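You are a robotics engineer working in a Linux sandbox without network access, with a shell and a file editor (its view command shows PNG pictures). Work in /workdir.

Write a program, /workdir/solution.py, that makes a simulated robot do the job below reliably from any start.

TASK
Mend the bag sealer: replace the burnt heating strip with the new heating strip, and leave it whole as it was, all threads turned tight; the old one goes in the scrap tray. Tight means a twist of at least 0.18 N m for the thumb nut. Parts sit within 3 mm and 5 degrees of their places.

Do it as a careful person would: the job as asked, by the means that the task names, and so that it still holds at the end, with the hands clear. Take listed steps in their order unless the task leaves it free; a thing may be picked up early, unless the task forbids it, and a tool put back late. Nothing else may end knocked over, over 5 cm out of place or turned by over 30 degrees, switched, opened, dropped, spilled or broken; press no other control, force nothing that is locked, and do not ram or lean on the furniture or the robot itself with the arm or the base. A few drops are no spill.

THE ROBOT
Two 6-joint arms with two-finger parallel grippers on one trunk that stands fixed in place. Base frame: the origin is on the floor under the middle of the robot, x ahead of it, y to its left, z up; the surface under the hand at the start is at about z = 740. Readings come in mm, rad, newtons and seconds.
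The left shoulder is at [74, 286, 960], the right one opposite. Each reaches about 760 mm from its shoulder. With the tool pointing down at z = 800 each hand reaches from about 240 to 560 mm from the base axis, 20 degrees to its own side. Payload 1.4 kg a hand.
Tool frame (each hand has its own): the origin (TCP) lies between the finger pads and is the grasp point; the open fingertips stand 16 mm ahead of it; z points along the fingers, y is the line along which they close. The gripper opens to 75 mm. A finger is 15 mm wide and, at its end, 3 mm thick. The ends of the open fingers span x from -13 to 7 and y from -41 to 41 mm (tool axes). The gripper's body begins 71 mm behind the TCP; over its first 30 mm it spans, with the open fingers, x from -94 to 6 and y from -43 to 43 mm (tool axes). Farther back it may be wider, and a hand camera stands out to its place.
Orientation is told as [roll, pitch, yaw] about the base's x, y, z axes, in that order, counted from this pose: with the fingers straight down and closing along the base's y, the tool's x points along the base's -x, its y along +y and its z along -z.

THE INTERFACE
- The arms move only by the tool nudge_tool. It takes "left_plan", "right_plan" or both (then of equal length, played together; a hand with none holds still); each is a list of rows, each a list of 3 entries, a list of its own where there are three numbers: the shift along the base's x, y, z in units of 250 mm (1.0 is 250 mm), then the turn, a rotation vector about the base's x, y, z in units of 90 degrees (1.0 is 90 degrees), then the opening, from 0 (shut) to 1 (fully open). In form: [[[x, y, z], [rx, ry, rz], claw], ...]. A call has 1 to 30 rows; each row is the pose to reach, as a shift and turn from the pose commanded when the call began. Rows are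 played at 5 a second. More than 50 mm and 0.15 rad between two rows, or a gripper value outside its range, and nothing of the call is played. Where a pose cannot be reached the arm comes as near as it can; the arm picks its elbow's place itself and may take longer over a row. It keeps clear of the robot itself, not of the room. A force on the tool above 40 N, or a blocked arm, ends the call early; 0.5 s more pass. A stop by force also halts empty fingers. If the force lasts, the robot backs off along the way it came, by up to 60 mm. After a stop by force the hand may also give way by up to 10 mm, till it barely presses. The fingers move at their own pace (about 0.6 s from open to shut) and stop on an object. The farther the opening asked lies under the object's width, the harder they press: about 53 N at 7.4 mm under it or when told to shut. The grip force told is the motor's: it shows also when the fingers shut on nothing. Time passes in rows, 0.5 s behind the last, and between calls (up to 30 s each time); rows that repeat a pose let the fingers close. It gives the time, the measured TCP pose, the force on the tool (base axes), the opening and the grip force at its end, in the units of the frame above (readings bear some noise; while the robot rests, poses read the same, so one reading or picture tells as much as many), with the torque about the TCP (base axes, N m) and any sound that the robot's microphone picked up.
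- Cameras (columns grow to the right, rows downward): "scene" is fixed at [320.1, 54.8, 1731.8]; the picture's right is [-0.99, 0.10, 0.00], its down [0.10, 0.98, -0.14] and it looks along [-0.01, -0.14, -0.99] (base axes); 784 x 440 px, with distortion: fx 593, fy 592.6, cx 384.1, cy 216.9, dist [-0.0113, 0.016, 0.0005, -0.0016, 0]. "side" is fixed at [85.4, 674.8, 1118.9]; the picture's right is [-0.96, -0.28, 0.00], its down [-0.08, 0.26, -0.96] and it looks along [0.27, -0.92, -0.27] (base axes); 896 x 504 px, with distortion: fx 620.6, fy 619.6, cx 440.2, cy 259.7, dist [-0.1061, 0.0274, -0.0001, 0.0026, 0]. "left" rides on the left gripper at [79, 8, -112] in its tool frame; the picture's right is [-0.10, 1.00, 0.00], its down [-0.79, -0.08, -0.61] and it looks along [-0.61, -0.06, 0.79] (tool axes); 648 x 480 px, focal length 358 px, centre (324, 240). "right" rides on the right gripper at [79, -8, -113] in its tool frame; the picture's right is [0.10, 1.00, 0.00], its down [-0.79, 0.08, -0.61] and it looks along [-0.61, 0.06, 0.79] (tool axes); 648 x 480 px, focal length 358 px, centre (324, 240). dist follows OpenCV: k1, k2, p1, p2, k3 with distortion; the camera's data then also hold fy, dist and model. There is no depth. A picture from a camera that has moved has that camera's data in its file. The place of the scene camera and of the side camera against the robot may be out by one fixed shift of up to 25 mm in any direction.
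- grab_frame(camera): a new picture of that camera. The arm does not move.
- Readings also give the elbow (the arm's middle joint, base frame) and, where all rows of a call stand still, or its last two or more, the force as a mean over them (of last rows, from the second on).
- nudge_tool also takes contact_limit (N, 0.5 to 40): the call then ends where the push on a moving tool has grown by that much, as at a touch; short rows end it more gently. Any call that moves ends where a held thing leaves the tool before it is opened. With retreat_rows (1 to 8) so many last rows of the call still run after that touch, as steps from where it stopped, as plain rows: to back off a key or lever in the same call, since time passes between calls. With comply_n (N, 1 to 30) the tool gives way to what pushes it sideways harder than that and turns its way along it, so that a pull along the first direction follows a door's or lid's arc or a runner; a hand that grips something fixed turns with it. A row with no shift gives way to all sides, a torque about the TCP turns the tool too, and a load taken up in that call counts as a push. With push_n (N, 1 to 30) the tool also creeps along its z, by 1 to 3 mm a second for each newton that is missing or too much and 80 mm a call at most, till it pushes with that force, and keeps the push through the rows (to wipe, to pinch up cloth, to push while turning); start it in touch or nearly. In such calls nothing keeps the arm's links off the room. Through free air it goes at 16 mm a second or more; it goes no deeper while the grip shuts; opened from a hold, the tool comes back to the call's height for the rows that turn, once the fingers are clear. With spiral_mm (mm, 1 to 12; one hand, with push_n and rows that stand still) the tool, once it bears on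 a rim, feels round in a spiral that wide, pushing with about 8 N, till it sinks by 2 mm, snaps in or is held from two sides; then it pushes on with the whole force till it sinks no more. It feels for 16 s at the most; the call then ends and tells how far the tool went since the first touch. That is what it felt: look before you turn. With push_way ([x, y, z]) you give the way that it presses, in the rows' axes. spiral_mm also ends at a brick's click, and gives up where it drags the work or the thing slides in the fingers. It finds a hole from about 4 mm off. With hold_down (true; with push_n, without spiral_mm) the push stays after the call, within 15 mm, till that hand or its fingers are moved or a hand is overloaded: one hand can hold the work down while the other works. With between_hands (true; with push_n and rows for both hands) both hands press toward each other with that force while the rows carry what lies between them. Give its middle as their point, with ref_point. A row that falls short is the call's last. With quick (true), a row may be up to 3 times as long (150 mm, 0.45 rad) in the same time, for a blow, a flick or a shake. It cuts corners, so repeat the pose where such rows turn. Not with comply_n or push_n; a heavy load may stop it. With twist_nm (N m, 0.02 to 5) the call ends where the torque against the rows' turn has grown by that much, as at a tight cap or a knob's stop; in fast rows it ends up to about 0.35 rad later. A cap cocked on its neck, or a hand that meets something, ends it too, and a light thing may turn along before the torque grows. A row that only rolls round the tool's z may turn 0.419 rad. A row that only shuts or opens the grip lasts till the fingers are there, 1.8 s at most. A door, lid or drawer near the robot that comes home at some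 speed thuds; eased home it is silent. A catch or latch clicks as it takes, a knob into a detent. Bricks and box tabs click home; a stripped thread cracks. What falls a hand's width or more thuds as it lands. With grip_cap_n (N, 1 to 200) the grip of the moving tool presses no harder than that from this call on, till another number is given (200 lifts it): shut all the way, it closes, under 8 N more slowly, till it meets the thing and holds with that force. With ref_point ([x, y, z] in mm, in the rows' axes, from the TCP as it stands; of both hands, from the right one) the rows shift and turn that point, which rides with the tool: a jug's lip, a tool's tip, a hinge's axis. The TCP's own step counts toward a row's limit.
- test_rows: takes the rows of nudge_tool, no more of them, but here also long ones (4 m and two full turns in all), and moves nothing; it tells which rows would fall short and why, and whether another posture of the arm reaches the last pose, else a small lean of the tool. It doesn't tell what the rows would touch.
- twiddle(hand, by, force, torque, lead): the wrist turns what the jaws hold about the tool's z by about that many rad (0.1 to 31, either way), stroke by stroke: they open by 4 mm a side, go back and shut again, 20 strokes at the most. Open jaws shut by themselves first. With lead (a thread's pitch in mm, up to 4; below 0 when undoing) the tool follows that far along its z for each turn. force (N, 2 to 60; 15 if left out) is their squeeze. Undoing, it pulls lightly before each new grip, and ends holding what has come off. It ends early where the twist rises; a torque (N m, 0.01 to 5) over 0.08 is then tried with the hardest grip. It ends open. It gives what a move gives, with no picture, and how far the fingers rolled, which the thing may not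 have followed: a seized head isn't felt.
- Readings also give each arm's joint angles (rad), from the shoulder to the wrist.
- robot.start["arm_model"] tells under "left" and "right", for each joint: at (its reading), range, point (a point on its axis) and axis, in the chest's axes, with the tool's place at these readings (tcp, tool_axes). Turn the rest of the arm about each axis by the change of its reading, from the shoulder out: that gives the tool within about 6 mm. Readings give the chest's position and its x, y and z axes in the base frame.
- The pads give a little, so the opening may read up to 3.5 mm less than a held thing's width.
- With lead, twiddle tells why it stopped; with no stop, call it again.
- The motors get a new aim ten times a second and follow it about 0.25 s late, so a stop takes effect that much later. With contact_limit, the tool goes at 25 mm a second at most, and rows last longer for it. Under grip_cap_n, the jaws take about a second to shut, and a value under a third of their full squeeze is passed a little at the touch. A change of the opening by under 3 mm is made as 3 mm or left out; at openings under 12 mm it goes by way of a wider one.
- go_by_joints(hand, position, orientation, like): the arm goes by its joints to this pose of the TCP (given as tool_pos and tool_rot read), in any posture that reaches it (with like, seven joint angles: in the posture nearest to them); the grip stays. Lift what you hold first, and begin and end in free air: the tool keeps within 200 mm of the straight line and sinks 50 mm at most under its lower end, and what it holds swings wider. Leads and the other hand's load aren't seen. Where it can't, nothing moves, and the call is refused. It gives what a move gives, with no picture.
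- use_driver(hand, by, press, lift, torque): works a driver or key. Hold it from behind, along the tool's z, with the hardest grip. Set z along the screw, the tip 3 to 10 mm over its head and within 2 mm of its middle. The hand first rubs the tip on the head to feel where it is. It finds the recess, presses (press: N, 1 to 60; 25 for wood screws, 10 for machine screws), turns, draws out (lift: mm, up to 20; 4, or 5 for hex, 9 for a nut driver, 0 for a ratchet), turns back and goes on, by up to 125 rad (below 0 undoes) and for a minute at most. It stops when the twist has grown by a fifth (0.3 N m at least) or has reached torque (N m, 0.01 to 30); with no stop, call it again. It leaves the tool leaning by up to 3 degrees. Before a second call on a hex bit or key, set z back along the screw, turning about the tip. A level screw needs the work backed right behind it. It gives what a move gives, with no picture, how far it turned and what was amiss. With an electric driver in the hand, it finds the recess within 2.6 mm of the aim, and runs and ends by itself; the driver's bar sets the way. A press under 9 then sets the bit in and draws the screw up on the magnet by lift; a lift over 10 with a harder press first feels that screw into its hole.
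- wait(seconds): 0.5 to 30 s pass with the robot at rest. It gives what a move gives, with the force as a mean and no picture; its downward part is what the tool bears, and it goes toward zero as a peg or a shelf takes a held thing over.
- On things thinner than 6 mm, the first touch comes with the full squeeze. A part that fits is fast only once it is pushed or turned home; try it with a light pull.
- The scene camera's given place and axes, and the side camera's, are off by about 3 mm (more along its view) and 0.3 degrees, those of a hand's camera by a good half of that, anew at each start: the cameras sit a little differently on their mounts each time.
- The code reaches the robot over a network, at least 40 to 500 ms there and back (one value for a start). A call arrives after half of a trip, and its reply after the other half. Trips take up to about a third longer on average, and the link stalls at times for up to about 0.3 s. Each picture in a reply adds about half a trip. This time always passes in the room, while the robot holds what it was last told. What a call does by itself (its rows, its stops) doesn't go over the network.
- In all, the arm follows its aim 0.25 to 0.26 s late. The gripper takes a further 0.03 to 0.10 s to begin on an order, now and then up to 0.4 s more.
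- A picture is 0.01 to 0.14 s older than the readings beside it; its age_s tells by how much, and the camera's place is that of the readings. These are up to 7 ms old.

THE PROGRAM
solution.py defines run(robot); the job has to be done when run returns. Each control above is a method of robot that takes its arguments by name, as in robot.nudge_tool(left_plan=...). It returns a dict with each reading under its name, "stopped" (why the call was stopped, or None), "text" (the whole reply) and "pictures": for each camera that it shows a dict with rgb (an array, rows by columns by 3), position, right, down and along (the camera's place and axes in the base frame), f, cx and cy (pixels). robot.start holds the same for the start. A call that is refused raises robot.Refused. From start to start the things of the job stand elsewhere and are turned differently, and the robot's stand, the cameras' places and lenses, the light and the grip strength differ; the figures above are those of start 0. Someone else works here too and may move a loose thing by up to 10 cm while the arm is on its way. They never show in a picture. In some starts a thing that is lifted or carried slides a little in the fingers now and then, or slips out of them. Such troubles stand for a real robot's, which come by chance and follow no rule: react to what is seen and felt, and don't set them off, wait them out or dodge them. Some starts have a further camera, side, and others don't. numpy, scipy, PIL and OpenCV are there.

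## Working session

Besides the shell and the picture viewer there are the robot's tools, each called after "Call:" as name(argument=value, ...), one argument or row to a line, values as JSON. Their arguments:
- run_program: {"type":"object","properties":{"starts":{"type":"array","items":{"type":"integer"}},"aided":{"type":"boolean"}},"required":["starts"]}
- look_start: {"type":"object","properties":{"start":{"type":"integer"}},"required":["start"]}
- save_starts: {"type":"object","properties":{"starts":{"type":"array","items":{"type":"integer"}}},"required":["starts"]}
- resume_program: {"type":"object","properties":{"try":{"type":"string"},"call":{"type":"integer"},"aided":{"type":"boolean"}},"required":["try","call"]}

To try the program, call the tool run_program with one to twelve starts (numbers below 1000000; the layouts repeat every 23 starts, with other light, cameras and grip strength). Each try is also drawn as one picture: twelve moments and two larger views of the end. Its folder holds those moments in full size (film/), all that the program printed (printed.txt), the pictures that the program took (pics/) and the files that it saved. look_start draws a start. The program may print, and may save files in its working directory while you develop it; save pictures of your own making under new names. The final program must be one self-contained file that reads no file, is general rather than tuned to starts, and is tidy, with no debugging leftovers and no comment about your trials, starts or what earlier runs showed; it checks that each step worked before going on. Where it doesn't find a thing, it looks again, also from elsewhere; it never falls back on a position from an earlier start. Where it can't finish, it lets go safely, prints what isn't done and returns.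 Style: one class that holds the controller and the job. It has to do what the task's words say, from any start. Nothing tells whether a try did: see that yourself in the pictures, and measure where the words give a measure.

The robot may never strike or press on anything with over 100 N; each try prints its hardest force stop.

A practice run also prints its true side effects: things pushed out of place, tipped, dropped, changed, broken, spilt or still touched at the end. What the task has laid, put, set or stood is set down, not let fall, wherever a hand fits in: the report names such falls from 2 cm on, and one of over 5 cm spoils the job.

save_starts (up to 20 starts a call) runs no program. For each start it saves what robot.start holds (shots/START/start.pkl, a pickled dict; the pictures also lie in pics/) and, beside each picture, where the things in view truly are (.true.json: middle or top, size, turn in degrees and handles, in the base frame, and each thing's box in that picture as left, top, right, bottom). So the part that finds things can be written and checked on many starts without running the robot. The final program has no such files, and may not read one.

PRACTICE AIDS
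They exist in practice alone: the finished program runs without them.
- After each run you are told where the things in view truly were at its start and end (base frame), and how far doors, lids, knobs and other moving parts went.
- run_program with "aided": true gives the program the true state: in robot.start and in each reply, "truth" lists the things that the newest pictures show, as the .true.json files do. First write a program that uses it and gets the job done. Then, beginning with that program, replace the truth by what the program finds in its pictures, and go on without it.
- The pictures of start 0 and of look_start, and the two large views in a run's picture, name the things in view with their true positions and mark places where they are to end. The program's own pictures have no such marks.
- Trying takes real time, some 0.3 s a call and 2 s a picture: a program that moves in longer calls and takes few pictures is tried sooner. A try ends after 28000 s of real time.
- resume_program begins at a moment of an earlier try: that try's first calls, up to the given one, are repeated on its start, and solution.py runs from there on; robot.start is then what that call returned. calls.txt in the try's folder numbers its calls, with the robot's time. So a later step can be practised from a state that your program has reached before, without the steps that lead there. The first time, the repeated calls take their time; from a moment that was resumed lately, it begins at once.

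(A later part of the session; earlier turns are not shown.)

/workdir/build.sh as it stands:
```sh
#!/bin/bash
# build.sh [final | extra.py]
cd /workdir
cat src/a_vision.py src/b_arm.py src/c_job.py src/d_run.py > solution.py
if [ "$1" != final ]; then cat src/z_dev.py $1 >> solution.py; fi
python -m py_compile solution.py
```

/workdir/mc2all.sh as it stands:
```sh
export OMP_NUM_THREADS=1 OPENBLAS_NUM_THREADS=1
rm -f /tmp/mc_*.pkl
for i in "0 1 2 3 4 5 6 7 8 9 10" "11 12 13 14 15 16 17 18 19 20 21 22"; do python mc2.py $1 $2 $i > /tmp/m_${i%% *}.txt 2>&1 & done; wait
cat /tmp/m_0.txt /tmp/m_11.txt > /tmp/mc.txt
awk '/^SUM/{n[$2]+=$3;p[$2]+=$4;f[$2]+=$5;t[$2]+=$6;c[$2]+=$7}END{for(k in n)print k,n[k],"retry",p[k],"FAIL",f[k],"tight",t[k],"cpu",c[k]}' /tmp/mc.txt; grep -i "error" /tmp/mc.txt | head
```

Call:
run_program(
  starts=[17,40,2],
)

```text
start 17: the program ran to its end; ended at 855 s after 394 calls; force stops 0; side effects: none; picture: runs/071_start17/film.png
truly, at the start (base frame, mm): bag sealer middle [445.0, -23.0, 803.0], turned -84.0 degrees; new heating strip middle [267.0, -30.0, 748.0], turned 94.0 degrees; strip cover middle [445.0, 6.0, 823.0], turned -84.0 degrees; thumb nut middle [433.0, 113.0, 836.0], turned -84.0 degrees; thumb nut middle [457.0, -102.0, 836.0], turned -84.0 degrees; scrap tray top [461.0, 255.0, 744.0], turned 172.0 degrees; sealer arm middle [479.0, -295.0, 958.0], turned to 140.0 degrees (shut 0.0, open 140.0); spares tray middle [298.0, 2.0, 748.0], turned -90.0 degrees; scrap tray middle [461.0, 255.0, 748.0], turned 172.0 degrees
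truly, at the end (base frame, mm): bag sealer middle [444.0, -23.0, 803.0], turned -83.0 degrees; new heating strip middle [445.0, 5.0, 821.0], turned 97.0 degrees; strip cover middle [445.0, 5.0, 823.0], turned 97.0 degrees; thumb nut middle [433.0, 113.0, 836.0], turned -147.0 degrees; thumb nut middle [457.0, -102.0, 836.0], turned -127.0 degrees; burnt heating strip middle [472.0, 246.0, 748.0], turned -9.0 degrees; scrap tray top [461.0, 255.0, 744.0], turned 172.0 degrees; sealer arm middle [479.0, -295.0, 958.0], turned to 140.0 degrees (shut 0.0, open 140.0); scrap tray middle [461.0, 255.0, 748.0], turned 172.0 degrees; spares tray middle [298.0, 2.0, 748.0], turned -90.0 degrees
truly, parts that move: sealer arm turns from 0 (shut) to 140 (open) degrees: 140 at the start, 140 to 140 on the way, 140 at the end
MODE left
new r 0  | cover r 0  | old l 0  | new l 0  | cover l 31  | front l 15  | rear r 10  | The sealer is mended.
cpu 44

start 40: the program ran to its end; ended at 935 s after 396 calls; force stops 0; side effects: none; picture: runs/071_start40/film.png
truly, at the start (base frame, mm): bag sealer middle [445.0, -23.0, 803.0], turned -84.0 degrees; new heating strip middle [267.0, -30.0, 748.0], turned 94.0 degrees; strip cover middle [445.0, 6.0, 823.0], turned -84.0 degrees; thumb nut middle [433.0, 113.0, 836.0], turned -84.0 degrees; thumb nut middle [457.0, -102.0, 836.0], turned -84.0 degrees; burnt heating strip middle [445.0, 6.0, 821.0], turned -84.0 degrees; scrap tray top [461.0, 255.0, 744.0], turned 172.0 degrees; spares tray middle [298.0, 2.0, 748.0], turned -90.0 degrees; sealer arm middle [479.0, -295.0, 958.0], turned to 140.0 degrees (shut 0.0, open 140.0); scrap tray middle [461.0, 255.0, 748.0], turned 172.0 degrees
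truly, at the end (base frame, mm): bag sealer middle [444.0, -23.0, 803.0], turned -84.0 degrees; new heating strip middle [446.0, 5.0, 821.0], turned 96.0 degrees; strip cover middle [446.0, 5.0, 823.0], turned 96.0 degrees; thumb nut middle [433.0, 113.0, 836.0], turned -143.0 degrees; thumb nut middle [457.0, -102.0, 836.0], turned -127.0 degrees; burnt heating strip middle [472.0, 251.0, 748.0], turned -8.0 degrees; scrap tray top [461.0, 255.0, 744.0], turned 172.0 degrees; sealer arm middle [479.0, -295.0, 958.0], turned to 140.0 degrees (shut 0.0, open 140.0); scrap tray middle [461.0, 255.0, 748.0], turned 172.0 degrees; spares tray middle [298.0, 2.0, 748.0], turned -90.0 degrees
truly, parts that move: sealer arm turns from 0 (shut) to 140 (open) degrees: 140 at the start, 140 to 140 on the way, 140 at the end
MODE left
new r 0  | cover r 0  | old l 0  | new l 0  | cover l 30  | front l 15  | rear r 10  | The sealer is mended.
cpu 45

start 2: the program ran to its end; ended at 945 s after 450 calls; force stops 0; side effects: none; picture: runs/071_start2/film.png
truly, at the start (base frame, mm): bag sealer middle [446.0, -79.0, 803.0], turned -88.0 degrees; new heating strip middle [237.0, -75.0, 748.0], turned -92.0 degrees; strip cover middle [449.0, -51.0, 823.0], turned -88.0 degrees; thumb nut middle [445.0, 57.0, 836.0], turned -88.0 degrees; thumb nut middle [454.0, -159.0, 836.0], turned -88.0 degrees; burnt heating strip middle [449.0, -51.0, 821.0], turned -88.0 degrees; scrap tray top [366.0, 228.0, 744.0], turned -161.0 degrees; sealer arm middle [461.0, -353.0, 958.0], turned to 140.0 degrees (shut 0.0, open 140.0); spares tray middle [232.0, -75.0, 748.0], turned -92.0 degrees; scrap tray middle [366.0, 228.0, 748.0], turned -161.0 degrees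; bag sealer leaflet middle [673.0, -18.0, 873.0], turned -95.0 degrees
truly, at the end (base frame, mm): bag sealer middle [446.0, -79.0, 803.0], turned -88.0 degrees; new heating strip middle [449.0, -51.0, 821.0], turned -87.0 degrees; strip cover middle [450.0, -52.0, 823.0], turned -87.0 degrees; thumb nut middle [445.0, 57.0, 836.0], turned -152.0 degrees; thumb nut middle [454.0, -159.0, 836.0], turned -144.0 degrees; burnt heating strip middle [372.0, 232.0, 748.0], turned 19.0 degrees; scrap tray top [366.0, 228.0, 744.0], turned -161.0 degrees; sealer arm middle [462.0, -353.0, 958.0], turned to 140.0 degrees (shut 0.0, open 140.0); scrap tray middle [366.0, 228.0, 748.0], turned -161.0 degrees; spares tray middle [232.0, -75.0, 748.0], turned -92.0 degrees
truly, parts that move: sealer arm turns from 0 (shut) to 140 (open) degrees: 140 at the start, 140 to 140 on the way, 140 at the end
MODE left
cover r 0  | old l 10  | new l 10  | cover l 10  | front l 15  | rear r 10  | The sealer is mended.
cpu 40
```

```bash
cd /workdir && cp -r src src_bak13 && bash mc2all.sh 8 cover,new,front,rear; grep -v "^SUM\|mended" /tmp/mc.txt | grep "FAIL" | cut -c1-260
```

```text
front 184 retry 0 FAIL 0 tight 0 cpu 185.261
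new 184 retry 0 FAIL 0 tight 0 cpu 94.0941
rear 184 retry 0 FAIL 0 tight 5 cpu 204.348
cover 184 retry 0 FAIL 1 tight 1 cpu 222.146
  FAIL 12 cover [ 525. -110.] -> [503. -62.] 74 in sealer [ 23. -65.] room 25 8 ['no place to put the strip cover down']  cpu14
```

```bash
cd /workdir && diff -u src_bak12/c_job.py src/c_job.py | grep -v "^ " | cut -c1-130; diff -u src_bak12/d_run.py src/d_run.py | grep -v "^ "; ./build.sh final; awk 'length>120' solution.py; python3 -m pyflakes solution.py 2>&1 | head; grep -n "open(\|pickle\|truth\|start[0-9]\|L(" solution.py | head; wc -l solution.py; md5sum solution.py
```

```text
--- src_bak12/c_job.py	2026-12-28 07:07:08.384334564 +0000
+++ src/c_job.py	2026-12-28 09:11:52.749708970 +0000
@@ -81,7 +81,8 @@
-HOME = {"left": hand_pose((230, 400, 975), 0.4), "right": hand_pose((235, -340, 975), 0)}
+HOMES = dict(left=[hand_pose((230, 400, 975), 0.4)],    # the first hides least; the last is safest from the lever
+             right=[hand_pose((x, y, 975), yaw) for x, y, yaw in ((235, -340, 0), (215, -280, 0.6), (195, -220, 0.6))])
@@ -115,6 +116,7 @@
+        self.waiting = {hand: arm_balls(hand, HOMES[hand][0], 75) for hand in SIDE}    # each arm when it is at home
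@@ -178,7 +180,9 @@
-        ease = min(linkage(hand, reading)[2], gap(arm_balls(hand, reading, opening)[:-5], BODY))
+        own, other = arm_balls(hand, reading, opening), self.waiting[OTHER[hand]]
+        apart = (cdist(own[:, :3], other[:, :3]) - own[:, 3:] - other[:, 3]).min()
+        ease = min(linkage(hand, reading)[2], gap(own[:-5], BODY), apart - 15)
@@ -285,9 +289,8 @@
-        other = OTHER[hand]
-        if alone and np.linalg.norm(self.off(other, HOME[other])) > 30:
-            self.travel(other, HOME[other], alone=False)
+        if alone:
+            self.go_home([OTHER[hand]])
@@ -298,6 +301,19 @@
+    def home(self, hand):
+        """Where a hand waits: turned and shifted as far as it, and what it holds, need to clear the sealer's lever."""
+        room = partial(self.room, hand, opening=75, blocks=self.sealer_blocks(), held=self.held_by(hand))
+        ways = [stepped(home, np.r_[0, 0, 0, yaw * UP]) for home in HOMES[hand] for yaw in (0, 0.6, -0.6, 1.2, -1.2)]
+        return ways[0] if room(ways[0]) > 30 else max(ways, key=lambda way: min(room(way), 30))
+
+    def go_home(self, hands=SIDE):
+        for hand in hands:
+            home = self.home(hand)
+            self.waiting[hand] = arm_balls(hand, home, 75)
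+            if np.linalg.norm(self.off(hand, home)) > 30:
+                self.travel(hand, home, alone=False)
+
@@ -419,15 +435,6 @@
-    def go_home(self):
-        """Take the hands out of the way; one that holds a bar is turned till that has room."""
-        for hand, home in HOME.items():
-            if np.linalg.norm(self.off(hand, home)) > 30:
-                ways = [stepped(home, np.r_[0, 0, 0, yaw * UP]) for yaw in (0, 0.6, -0.6, 1.2, -1.2)]
-                room = partial(self.room, hand, opening=30, blocks=self.sealer_blocks(), held=self.held_by(hand))
-                self.travel(hand, max(ways, key=lambda way: min(room(way), 25)) if self.held_by(hand) else home,
-                            alone=False)
-
@@ -557,6 +564,12 @@
+    def glance(self):
+        """Take over the sealer's pose from the scene camera, if the arms don't hide it."""
+        seen = self.spot_sealer(self.look_down(), 0.5)
+        if seen is not None:
+            self.follow_sealer(seen)
+
@@ -590,7 +603,10 @@
-            self.play(hand, between(self.tool(hand), HOME[hand]) + [HOME[hand]], 75)
+            self.go(hand, HOMES[hand][-1], 75)
+        self.glance()
+        self.go_home()
+        for hand in SIDE:
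@@ -629,10 +645,10 @@
-        """Each (hand, grip, pose) by which a part can be held at one of the poses."""
+        """Each (hand, grip, pose) by which a part can be held at one of the poses; after setbacks, in another order."""
-            for hand in ("right", "left"):
+            for hand in ("right", "left") if self.tries < 4 else ("left", "right"):
@@ -677,7 +693,7 @@
-        return self.route(take.hand, HOME[take.hand], above, self.parts[name].opening, None)
+        return self.route(take.hand, self.home(take.hand), above, self.parts[name].opening, None)
@@ -719,7 +735,8 @@
-        return list(self.holds(name, [self.sealer() @ self.parts[name].seat], self.parts[name].grips[:3]))
+        seats, grips = [self.sealer() @ self.parts[name].seat], self.parts[name].grips
+        return list(self.holds(name, seats, grips[:3])) or list(self.holds(name, seats, grips[:5], 0))
@@ -731,7 +748,13 @@
-        return self.way_to_park(name, self.takes(name, self.parts[name].grips), then)
+        """As way_to_park, by any grip. If need be the cover leaves the sealer for any spot, and is moved on later."""
+        try:
+            return self.way_to_park(name, self.takes(name, self.parts[name].grips), then)
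+        except Setback:
+            if then and name == "cover" and name in self.fitted:
+                return self.way_to_move(name, None)
+            raise
--- src_bak12/d_run.py	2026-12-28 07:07:08.384283403 +0000
+++ src/d_run.py	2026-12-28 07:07:08.411988775 +0000
@@ -1,6 +1,15 @@
+    def is_ready(self):
+        """Whether a hand that can fit the new strip can take it where it lies."""
+        return self.way_to_take("new", self.ways_to_goal("new")) is not None
+
+    def lay_ready(self):
+        self.park("new", self.ways_to_goal("new"))
+        if not self.is_ready():
+            raise Setback("no hand can bring the new strip to its place")
+
@@ -30,8 +39,8 @@
-            if "new" in self.lying and not self.way_to_take("new", self.ways_to_goal("new")):
-                steps.append(("lay the new strip ready", lambda: self.park("new", self.ways_to_goal("new"))))
+            if "new" in self.lying and not self.is_ready():
+                steps.append(("lay the new strip ready", self.lay_ready))
@@ -62,9 +71,7 @@
-        seen = self.spot_sealer(self.look_down(), 0.5)
-        if seen is not None:
-            self.follow_sealer(seen)
+        self.glance()
python3.13: No module named pyflakes
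1902 solution.py
4f3a91dfa0e36359570a107a8bea0b19  solution.py
```

Call:
run_program(
  starts=[214,215,216,217,218,219,220,221,222,223,224,225],
)

```text
start 214: the program ran to its end; ended at 761 s after 351 calls; force stops 0; side effects: none; picture: runs/072_start214/film.png
truly, at the start (base frame, mm): bag sealer middle [441.0, -194.0, 803.0], turned -113.0 degrees; new heating strip middle [246.0, -168.0, 748.0], turned -89.0 degrees; strip cover middle [456.0, -170.0, 823.0], turned -113.0 degrees; thumb nut middle [497.0, -70.0, 836.0], turned -113.0 degrees; thumb nut middle [414.0, -270.0, 836.0], turned -113.0 degrees; scrap tray top [364.0, 136.0, 744.0], turned -165.0 degrees; sealer arm middle [339.0, -449.0, 958.0], turned to 140.0 degrees (shut 0.0, open 140.0); spares tray middle [241.0, -168.0, 748.0], turned -89.0 degrees; scrap tray middle [364.0, 136.0, 748.0], turned -165.0 degrees; bag sealer leaflet middle [674.0, -147.0, 873.0], turned -93.0 degrees
truly, at the end (base frame, mm): bag sealer middle [442.0, -194.0, 803.0], turned -113.0 degrees; new heating strip middle [457.0, -169.0, 821.0], turned -113.0 degrees; strip cover middle [457.0, -170.0, 823.0], turned -113.0 degrees; thumb nut middle [498.0, -70.0, 836.0], turned -177.0 degrees; thumb nut middle [414.0, -270.0, 836.0], turned -138.0 degrees; burnt heating strip middle [371.0, 142.0, 748.0], turned -166.0 degrees; scrap tray top [364.0, 136.0, 744.0], turned -165.0 degrees; sealer arm middle [339.0, -449.0, 958.0], turned to 140.0 degrees (shut 0.0, open 140.0); spares tray middle [241.0, -168.0, 748.0], turned -89.0 degrees; scrap tray middle [364.0, 136.0, 748.0], turned -165.0 degrees
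truly, parts that move: sealer arm turns from 0 (shut) to 140 (open) degrees: 140 at the start, 140 to 140 on the way, 140 at the end
The sealer is mended.

start 215: the program ran to its end; ended at 861 s after 392 calls; force stops 0; side effects: none; picture: runs/072_start215/film.png
truly, at the start (base frame, mm): bag sealer middle [466.0, -63.0, 803.0], turned -75.0 degrees; new heating strip middle [288.0, -2.0, 748.0], turned -88.0 degrees; strip cover middle [462.0, -34.0, 823.0], turned -75.0 degrees; thumb nut middle [435.0, 70.0, 836.0], turned -75.0 degrees; thumb nut middle [490.0, -139.0, 836.0], turned -75.0 degrees; scrap tray top [383.0, 276.0, 744.0], turned -176.0 degrees; spares tray middle [284.0, -27.0, 748.0], turned -97.0 degrees; scrap tray middle [383.0, 276.0, 748.0], turned -176.0 degrees; sealer arm middle [539.0, -327.0, 958.0], turned to 140.0 degrees (shut 0.0, open 140.0); bag sealer leaflet middle [728.0, -60.0, 873.0], turned -84.0 degrees
truly, at the end (base frame, mm): bag sealer middle [466.0, -63.0, 803.0], turned -75.0 degrees; new heating strip middle [463.0, -33.0, 821.0], turned -75.0 degrees; strip cover middle [463.0, -34.0, 823.0], turned -75.0 degrees; thumb nut middle [435.0, 70.0, 836.0], turned -135.0 degrees; thumb nut middle [490.0, -139.0, 836.0], turned -105.0 degrees; burnt heating strip middle [393.0, 271.0, 748.0], turned 3.0 degrees; scrap tray top [383.0, 276.0, 744.0], turned -176.0 degrees; scrap tray middle [383.0, 276.0, 748.0], turned -176.0 degrees; sealer arm middle [539.0, -327.0, 958.0], turned to 140.0 degrees (shut 0.0, open 140.0); spares tray middle [284.0, -27.0, 748.0], turned -97.0 degrees
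truly, parts that move: sealer arm turns from 0 (shut) to 140 (open) degrees: 140 at the start, 140 to 140 on the way, 140 at the end
The sealer is mended.

start 216: the program ran to its end; ended at 273 s after 206 calls; force stops 0; side effects: none; picture: runs/072_start216/film.png
truly, at the start (base frame, mm): bag sealer middle [434.0, -133.0, 803.0], turned -99.0 degrees; new heating strip middle [178.0, -143.0, 744.0], turned 90.0 degrees; strip cover middle [443.0, -106.0, 823.0], turned -99.0 degrees; thumb nut middle [460.0, 0.0, 836.0], turned -99.0 degrees; thumb nut middle [425.0, -213.0, 836.0], turned -99.0 degrees; scrap tray top [326.0, 144.0, 744.0], turned -178.0 degrees; spares tray middle [271.0, -161.0, 748.0], turned -92.0 degrees; sealer arm middle [394.0, -405.0, 958.0], turned to 140.0 degrees (shut 0.0, open 140.0); scrap tray middle [326.0, 144.0, 748.0], turned -178.0 degrees; bag sealer leaflet middle [676.0, -97.0, 873.0], turned -81.0 degrees
truly, at the end (base frame, mm): bag sealer middle [434.0, -133.0, 803.0], turned -99.0 degrees; new heating strip middle [167.0, -170.0, 744.0], turned 91.0 degrees; strip cover middle [443.0, -106.0, 823.0], turned -99.0 degrees; thumb nut middle [460.0, 0.0, 836.0], turned -99.0 degrees; thumb nut middle [425.0, -213.0, 836.0], turned -99.0 degrees; scrap tray top [326.0, 144.0, 744.0], turned -178.0 degrees; sealer arm middle [394.0, -405.0, 958.0], turned to 140.0 degrees (shut 0.0, open 140.0); spares tray middle [271.0, -161.0, 748.0], turned -92.0 degrees; scrap tray middle [326.0, 144.0, 748.0], turned -178.0 degrees
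truly, parts that move: sealer arm turns from 0 (shut) to 140 (open) degrees: 140 at the start, 140 to 140 on the way, 140 at the end
Setback: no free way for the right hand.
Setback: no place to put the new strip down.
Setback: no place to put the new strip down.
Setback: no place to put the new strip down.
Setback: no place to put the new strip down.
Setback: no place to put the new strip down.
Setback: no place to put the new strip down.
Setback: no place to put the new strip down.
Not done: lay the new strip ready; take the front nut off; take the rear nut off; take the cover off; lay the burnt strip in the scrap tray; fit the new strip; fit the strip cover; screw the front nut on; screw the rear nut on.

start 217: the program ran to its end; ended at 824 s after 358 calls; force stops 0; side effects: none; picture: runs/072_start217/film.png
truly, at the start (base frame, mm): bag sealer middle [485.0, -179.0, 803.0], turned -87.0 degrees; new heating strip middle [308.0, -178.0, 748.0], turned 107.0 degrees; strip cover middle [488.0, -151.0, 823.0], turned -87.0 degrees; thumb nut middle [482.0, -43.0, 836.0], turned -87.0 degrees; thumb nut middle [493.0, -259.0, 836.0], turned -87.0 degrees; burnt heating strip middle [488.0, -151.0, 821.0], turned -87.0 degrees; scrap tray top [379.0, 182.0, 744.0], turned 171.0 degrees; sealer arm middle [502.0, -453.0, 958.0], turned to 140.0 degrees (shut 0.0, open 140.0); spares tray middle [306.0, -146.0, 748.0], turned -93.0 degrees; scrap tray middle [379.0, 182.0, 748.0], turned 171.0 degrees
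truly, at the end (base frame, mm): bag sealer middle [485.0, -179.0, 803.0], turned -87.0 degrees; new heating strip middle [488.0, -150.0, 821.0], turned -87.0 degrees; strip cover middle [488.0, -150.0, 823.0], turned -87.0 degrees; thumb nut middle [482.0, -43.0, 836.0], turned -157.0 degrees; thumb nut middle [493.0, -259.0, 836.0], turned -127.0 degrees; burnt heating strip middle [399.0, 156.0, 748.0], turned -9.0 degrees; scrap tray top [379.0, 182.0, 744.0], turned 171.0 degrees; sealer arm middle [503.0, -453.0, 958.0], turned to 140.0 degrees (shut 0.0, open 140.0); spares tray middle [307.0, -146.0, 748.0], turned -93.0 degrees; scrap tray middle [379.0, 182.0, 748.0], turned 171.0 degrees
truly, parts that move: sealer arm turns from 0 (shut) to 140 (open) degrees: 140 at the start, 140 to 140 on the way, 140 at the end
The sealer is mended.

start 218: the program ran to its end; ended at 791 s after 338 calls; force stops 0; side effects: none; picture: runs/072_start218/film.png
truly, at the start (base frame, mm): bag sealer middle [445.0, -112.0, 803.0], turned -69.0 degrees; new heating strip middle [243.0, -209.0, 748.0], turned -86.0 degrees; strip cover middle [438.0, -85.0, 823.0], turned -69.0 degrees; thumb nut middle [399.0, 16.0, 836.0], turned -69.0 degrees; thumb nut middle [478.0, -185.0, 836.0], turned -69.0 degrees; burnt heating strip middle [438.0, -85.0, 821.0], turned -69.0 degrees; scrap tray top [337.0, 185.0, 744.0], turned 168.0 degrees; sealer arm middle [549.0, -366.0, 958.0], turned to 140.0 degrees (shut 0.0, open 140.0); spares tray middle [238.0, -210.0, 748.0], turned -86.0 degrees; scrap tray middle [337.0, 185.0, 748.0], turned 168.0 degrees; bag sealer leaflet middle [674.0, -106.0, 873.0], turned -87.0 degrees
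truly, at the end (base frame, mm): bag sealer middle [444.0, -112.0, 803.0], turned -68.0 degrees; new heating strip middle [437.0, -84.0, 821.0], turned -68.0 degrees; strip cover middle [437.0, -85.0, 823.0], turned -69.0 degrees; thumb nut middle [398.0, 16.0, 836.0], turned -131.0 degrees; thumb nut middle [477.0, -185.0, 836.0], turned -120.0 degrees; burnt heating strip middle [369.0, 196.0, 748.0], turned -12.0 degrees; scrap tray top [337.0, 185.0, 744.0], turned 168.0 degrees; spares tray middle [238.0, -210.0, 748.0], turned -86.0 degrees; sealer arm middle [549.0, -365.0, 958.0], turned to 140.0 degrees (shut 0.0, open 140.0); scrap tray middle [337.0, 185.0, 748.0], turned 168.0 degrees
truly, parts that move: sealer arm turns from 0 (shut) to 140 (open) degrees: 140 at the start, 140 to 140 on the way, 140 at the end
The sealer is mended.

start 219: the program ran to its end; ended at 808 s after 377 calls; force stops 0; side effects: none; picture: runs/072_start219/film.png
truly, at the start (base frame, mm): bag sealer middle [423.0, -94.0, 803.0], turned -104.0 degrees; new heating strip middle [257.0, -114.0, 748.0], turned -92.0 degrees; strip cover middle [434.0, -68.0, 823.0], turned -104.0 degrees; thumb nut middle [460.0, 37.0, 836.0], turned -104.0 degrees; thumb nut middle [408.0, -173.0, 836.0], turned -104.0 degrees; scrap tray top [339.0, 177.0, 744.0], turned 179.0 degrees; sealer arm middle [362.0, -362.0, 958.0], turned to 140.0 degrees (shut 0.0, open 140.0); spares tray middle [246.0, -123.0, 748.0], turned -83.0 degrees; scrap tray middle [339.0, 177.0, 748.0], turned 179.0 degrees; bag sealer leaflet middle [678.0, -103.0, 873.0], turned -77.0 degrees
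truly, at the end (base frame, mm): bag sealer middle [423.0, -95.0, 803.0], turned -104.0 degrees; new heating strip middle [257.0, -114.0, 748.0], turned -92.0 degrees; strip cover middle [320.0, -5.0, 745.0], turned -92.0 degrees; thumb nut middle [352.0, 288.0, 747.0], turned -103.0 degrees; thumb nut middle [297.0, 81.0, 747.0], turned 1.0 degrees; burnt heating strip middle [435.0, -69.0, 821.0], turned -104.0 degrees; scrap tray top [339.0, 177.0, 744.0], turned 179.0 degrees; sealer arm middle [362.0, -362.0, 958.0], turned to 140.0 degrees (shut 0.0, open 140.0); spares tray middle [246.0, -123.0, 748.0], turned -83.0 degrees; scrap tray middle [339.0, 177.0, 748.0], turned 179.0 degrees
truly, parts that move: sealer arm turns from 0 (shut) to 140 (open) degrees: 140 at the start, 140 to 140 on the way, 140 at the end
Setback: the strip cover slipped out of the fingers.
Setback: the fingers missed the strip cover.
Setback: the fingers missed the strip cover.
Setback: the fingers missed the strip cover.
Setback: the fingers missed the strip cover.
Setback: the fingers missed the strip cover.
Setback: the fingers missed the strip cover.
Setback: the fingers missed the strip cover.
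Not done: pick up the strip cover; lay the burnt strip in the scrap tray; fit the new strip; fit the strip cover; screw the front nut on; screw the rear nut on.

start 220: the program ran to its end; ended at 990 s after 475 calls; force stops 0; side effects: none; picture: runs/072_start220/film.png
truly, at the start (base frame, mm): bag sealer middle [473.0, -109.0, 803.0], turned -80.0 degrees; new heating strip middle [254.0, -210.0, 748.0], turned -85.0 degrees; strip cover middle [472.0, -81.0, 823.0], turned -80.0 degrees; thumb nut middle [454.0, 26.0, 836.0], turned -80.0 degrees; thumb nut middle [490.0, -187.0, 836.0], turned -80.0 degrees; burnt heating strip middle [472.0, -81.0, 821.0], turned -80.0 degrees; scrap tray top [385.0, 193.0, 744.0], turned -175.0 degrees; spares tray middle [249.0, -211.0, 748.0], turned -85.0 degrees; scrap tray middle [385.0, 193.0, 748.0], turned -175.0 degrees; sealer arm middle [523.0, -379.0, 958.0], turned to 140.0 degrees (shut 0.0, open 140.0); bag sealer leaflet middle [676.0, -152.0, 873.0], turned -87.0 degrees
truly, at the end (base frame, mm): bag sealer middle [473.0, -109.0, 803.0], turned -80.0 degrees; new heating strip middle [473.0, -80.0, 821.0], turned -80.0 degrees; strip cover middle [473.0, -80.0, 823.0], turned -80.0 degrees; thumb nut middle [454.0, 26.0, 836.0], turned -154.0 degrees; thumb nut middle [490.0, -187.0, 836.0], turned -123.0 degrees; burnt heating strip middle [389.0, 195.0, 751.0], turned 4.0 degrees; scrap tray top [385.0, 193.0, 744.0], turned -175.0 degrees; spares tray middle [249.0, -211.0, 748.0], turned -85.0 degrees; sealer arm middle [523.0, -379.0, 958.0], turned to 140.0 degrees (shut 0.0, open 140.0); scrap tray middle [385.0, 193.0, 748.0], turned -175.0 degrees
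truly, parts that move: sealer arm turns from 0 (shut) to 140 (open) degrees: 140 at the start, 140 to 140 on the way, 140 at the end
Setback: the burnt strip slipped out of the fingers.
The sealer is mended.

start 221: the program ran to its end; ended at 890 s after 402 calls; force stops 0; side effects: none; picture: runs/072_start221/film.png
truly, at the start (base frame, mm): bag sealer middle [502.0, -123.0, 803.0], turned -110.0 degrees; new heating strip middle [325.0, -65.0, 748.0], turned -87.0 degrees; strip cover middle [516.0, -98.0, 823.0], turned -110.0 degrees; thumb nut middle [553.0, 3.0, 836.0], turned -110.0 degrees; thumb nut middle [478.0, -199.0, 836.0], turned -110.0 degrees; burnt heating strip middle [516.0, -98.0, 821.0], turned -110.0 degrees; scrap tray top [406.0, 271.0, 744.0], turned 169.0 degrees; sealer arm middle [411.0, -382.0, 958.0], turned to 140.0 degrees (shut 0.0, open 140.0); spares tray middle [320.0, -65.0, 748.0], turned -87.0 degrees; scrap tray middle [406.0, 271.0, 748.0], turned 169.0 degrees
truly, at the end (base frame, mm): bag sealer middle [501.0, -123.0, 803.0], turned -110.0 degrees; new heating strip middle [515.0, -98.0, 821.0], turned -110.0 degrees; strip cover middle [515.0, -99.0, 823.0], turned -110.0 degrees; thumb nut middle [551.0, 4.0, 836.0], turned -110.0 degrees; thumb nut middle [478.0, -199.0, 836.0], turned -98.0 degrees; burnt heating strip middle [417.0, 268.0, 748.0], turned -12.0 degrees; scrap tray top [406.0, 271.0, 744.0], turned 169.0 degrees; sealer arm middle [412.0, -382.0, 958.0], turned to 140.0 degrees (shut 0.0, open 140.0); scrap tray middle [406.0, 271.0, 748.0], turned 169.0 degrees; spares tray middle [320.0, -65.0, 748.0], turned -87.0 degrees
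truly, parts that move: sealer arm turns from 0 (shut) to 140 (open) degrees: 140 at the start, 140 to 140 on the way, 140 at the end
The sealer is mended.

start 222: the program ran to its end; ended at 964 s after 399 calls; force stops 0; side effects: none; picture: runs/072_start222/film.png
truly, at the start (base frame, mm): bag sealer middle [415.0, -167.0, 803.0], turned -99.0 degrees; new heating strip middle [257.0, -172.0, 748.0], turned -89.0 degrees; strip cover middle [423.0, -139.0, 823.0], turned -99.0 degrees; thumb nut middle [440.0, -33.0, 836.0], turned -99.0 degrees; thumb nut middle [406.0, -246.0, 836.0], turned -99.0 degrees; scrap tray top [341.0, 165.0, 744.0], turned -161.0 degrees; sealer arm middle [376.0, -438.0, 958.0], turned to 140.0 degrees (shut 0.0, open 140.0); spares tray middle [252.0, -173.0, 748.0], turned -89.0 degrees; scrap tray middle [341.0, 165.0, 748.0], turned -161.0 degrees; bag sealer leaflet middle [676.0, -119.0, 873.0], turned -87.0 degrees
truly, at the end (base frame, mm): bag sealer middle [415.0, -166.0, 803.0], turned -99.0 degrees; new heating strip middle [423.0, -139.0, 821.0], turned -99.0 degrees; strip cover middle [424.0, -139.0, 823.0], turned -99.0 degrees; thumb nut middle [440.0, -33.0, 836.0], turned -158.0 degrees; thumb nut middle [406.0, -246.0, 836.0], turned -143.0 degrees; burnt heating strip middle [361.0, 157.0, 748.0], turned -160.0 degrees; scrap tray top [341.0, 165.0, 744.0], turned -161.0 degrees; sealer arm middle [376.0, -438.0, 958.0], turned to 140.0 degrees (shut 0.0, open 140.0); spares tray middle [252.0, -173.0, 748.0], turned -89.0 degrees; scrap tray middle [341.0, 165.0, 748.0], turned -161.0 degrees
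truly, parts that move: sealer arm turns from 0 (shut) to 140 (open) degrees: 140 at the start, 140 to 140 on the way, 140 at the end
Setback: the fingers don't get around the strip cover.
The sealer is mended.

start 223: the program ran to its end; ended at 832 s after 373 calls; force stops 0; side effects: none; picture: runs/072_start223/film.png
truly, at the start (base frame, mm): bag sealer middle [443.0, -125.0, 803.0], turned -69.0 degrees; new heating strip middle [261.0, -131.0, 748.0], turned -85.0 degrees; strip cover middle [437.0, -98.0, 823.0], turned -69.0 degrees; thumb nut middle [399.0, 3.0, 836.0], turned -69.0 degrees; thumb nut middle [475.0, -199.0, 836.0], turned -69.0 degrees; burnt heating strip middle [437.0, -98.0, 821.0], turned -69.0 degrees; scrap tray top [338.0, 145.0, 744.0], turned -172.0 degrees; spares tray middle [256.0, -131.0, 748.0], turned -85.0 degrees; scrap tray middle [338.0, 145.0, 748.0], turned -172.0 degrees; sealer arm middle [545.0, -380.0, 958.0], turned to 140.0 degrees (shut 0.0, open 140.0); bag sealer leaflet middle [679.0, -92.0, 873.0], turned -95.0 degrees
truly, at the end (base frame, mm): bag sealer middle [442.0, -125.0, 803.0], turned -69.0 degrees; new heating strip middle [436.0, -97.0, 821.0], turned -69.0 degrees; strip cover middle [436.0, -98.0, 823.0], turned -68.0 degrees; thumb nut middle [397.0, 3.0, 836.0], turned -133.0 degrees; thumb nut middle [475.0, -199.0, 836.0], turned -122.0 degrees; burnt heating strip middle [340.0, 146.0, 748.0], turned -171.0 degrees; scrap tray top [338.0, 145.0, 744.0], turned -172.0 degrees; sealer arm middle [545.0, -380.0, 958.0], turned to 140.0 degrees (shut 0.0, open 140.0); spares tray middle [256.0, -131.0, 748.0], turned -85.0 degrees; scrap tray middle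 [338.0, 145.0, 748.0], turned -172.0 degrees
truly, parts that move: sealer arm turns from 0 (shut) to 140 (open) degrees: 140 at the start, 140 to 140 on the way, 140 at the end
The sealer is mended.

start 224: the program ran to its end; ended at 858 s after 406 calls; force stops 0; side effects: none; picture: runs/072_start224/film.png
truly, at the start (base frame, mm): bag sealer middle [445.0, -23.0, 803.0], turned -84.0 degrees; new heating strip middle [267.0, -30.0, 748.0], turned 94.0 degrees; strip cover middle [445.0, 6.0, 823.0], turned -84.0 degrees; thumb nut middle [433.0, 113.0, 836.0], turned -84.0 degrees; thumb nut middle [457.0, -102.0, 836.0], turned -84.0 degrees; burnt heating strip middle [445.0, 6.0, 821.0], turned -84.0 degrees; scrap tray top [460.0, 255.0, 744.0], turned 172.0 degrees; sealer arm middle [479.0, -295.0, 958.0], turned to 140.0 degrees (shut 0.0, open 140.0); spares tray middle [298.0, 2.0, 748.0], turned -90.0 degrees; scrap tray middle [460.0, 255.0, 748.0], turned 172.0 degrees; bag sealer leaflet middle [721.0, -84.0, 873.0], turned -84.0 degrees
truly, at the end (base frame, mm): bag sealer middle [445.0, -23.0, 803.0], turned -84.0 degrees; new heating strip middle [446.0, 7.0, 821.0], turned 96.0 degrees; strip cover middle [446.0, 7.0, 823.0], turned -84.0 degrees; thumb nut middle [433.0, 113.0, 836.0], turned -138.0 degrees; thumb nut middle [457.0, -102.0, 836.0], turned -122.0 degrees; burnt heating strip middle [463.0, 249.0, 748.0], turned -8.0 degrees; scrap tray top [460.0, 255.0, 744.0], turned 172.0 degrees; sealer arm middle [479.0, -295.0, 958.0], turned to 140.0 degrees (shut 0.0, open 140.0); scrap tray middle [460.0, 255.0, 748.0], turned 172.0 degrees; spares tray middle [298.0, 2.0, 748.0], turned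 -90.0 degrees
truly, parts that move: sealer arm turns from 0 (shut) to 140 (open) degrees: 140 at the start, 140 to 140 on the way, 140 at the end
Setback: the strip cover slipped out of the fingers.
The sealer is mended.

start 225: the program ran to its end; ended at 983 s after 376 calls; force stops 0; side effects: none; picture: runs/072_start225/film.png
truly, at the start (base frame, mm): bag sealer middle [451.0, -224.0, 803.0], turned -82.0 degrees; new heating strip middle [240.0, -113.0, 748.0], turned -82.0 degrees; strip cover middle [451.0, -196.0, 823.0], turned -82.0 degrees; thumb nut middle [436.0, -89.0, 836.0], turned -82.0 degrees; thumb nut middle [467.0, -303.0, 836.0], turned -82.0 degrees; burnt heating strip middle [451.0, -196.0, 821.0], turned -82.0 degrees; scrap tray top [336.0, 150.0, 744.0], turned -177.0 degrees; spares tray middle [235.0, -114.0, 748.0], turned -82.0 degrees; scrap tray middle [336.0, 150.0, 748.0], turned -177.0 degrees; sealer arm middle [494.0, -495.0, 958.0], turned to 140.0 degrees (shut 0.0, open 140.0); bag sealer leaflet middle [677.0, -110.0, 873.0], turned -96.0 degrees
truly, at the end (base frame, mm): bag sealer middle [452.0, -224.0, 803.0], turned -82.0 degrees; new heating strip middle [453.0, -194.0, 821.0], turned -82.0 degrees; strip cover middle [453.0, -194.0, 823.0], turned -82.0 degrees; thumb nut middle [437.0, -88.0, 836.0], turned -140.0 degrees; thumb nut middle [467.0, -302.0, 836.0], turned -136.0 degrees; burnt heating strip middle [340.0, 155.0, 748.0], turned -176.0 degrees; scrap tray top [336.0, 150.0, 744.0], turned -177.0 degrees; sealer arm middle [494.0, -495.0, 958.0], turned to 140.0 degrees (shut 0.0, open 140.0); spares tray middle [235.0, -114.0, 748.0], turned -82.0 degrees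; scrap tray middle [336.0, 150.0, 748.0], turned -177.0 degrees
truly, parts that move: sealer arm turns from 0 (shut) to 140 (open) degrees: 140 at the start, 140 to 140 on the way, 140 at the end
The sealer is mended.
```

```bash
cd /workdir && ls runs | tail -15 && cat runs/072_start216/printed.txt && cat runs/072_start219/printed.txt
```

```text
071_start17
071_start2
071_start40
072_start214
072_start215
072_start216
072_start217
072_start218
072_start219
072_start220
072_start221
072_start222
072_start223
072_start224
072_start225
Setback: no free way for the right hand.
Setback: no place to put the new strip down.
Setback: no place to put the new strip down.
Setback: no place to put the new strip down.
Setback: no place to put the new strip down.
Setback: no place to put the new strip down.
Setback: no place to put the new strip down.
Setback: no place to put the new strip down.
Not done: lay the new strip ready; take the front nut off; take the rear nut off; take the cover off; lay the burnt strip in the scrap tray; fit the new strip; fit the strip cover; screw the front nut on; screw the rear nut on.
Setback: the strip cover slipped out of the fingers.
Setback: the fingers missed the strip cover.
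Setback: the fingers missed the strip cover.
Setback: the fingers missed the strip cover.
Setback: the fingers missed the strip cover.
Setback: the fingers missed the strip cover.
Setback: the fingers missed the strip cover.
Setback: the fingers missed the strip cover.
Not done: pick up the strip cover; lay the burnt strip in the scrap tray; fit the new strip; fit the strip cover; screw the front nut on; screw the rear nut on.
```

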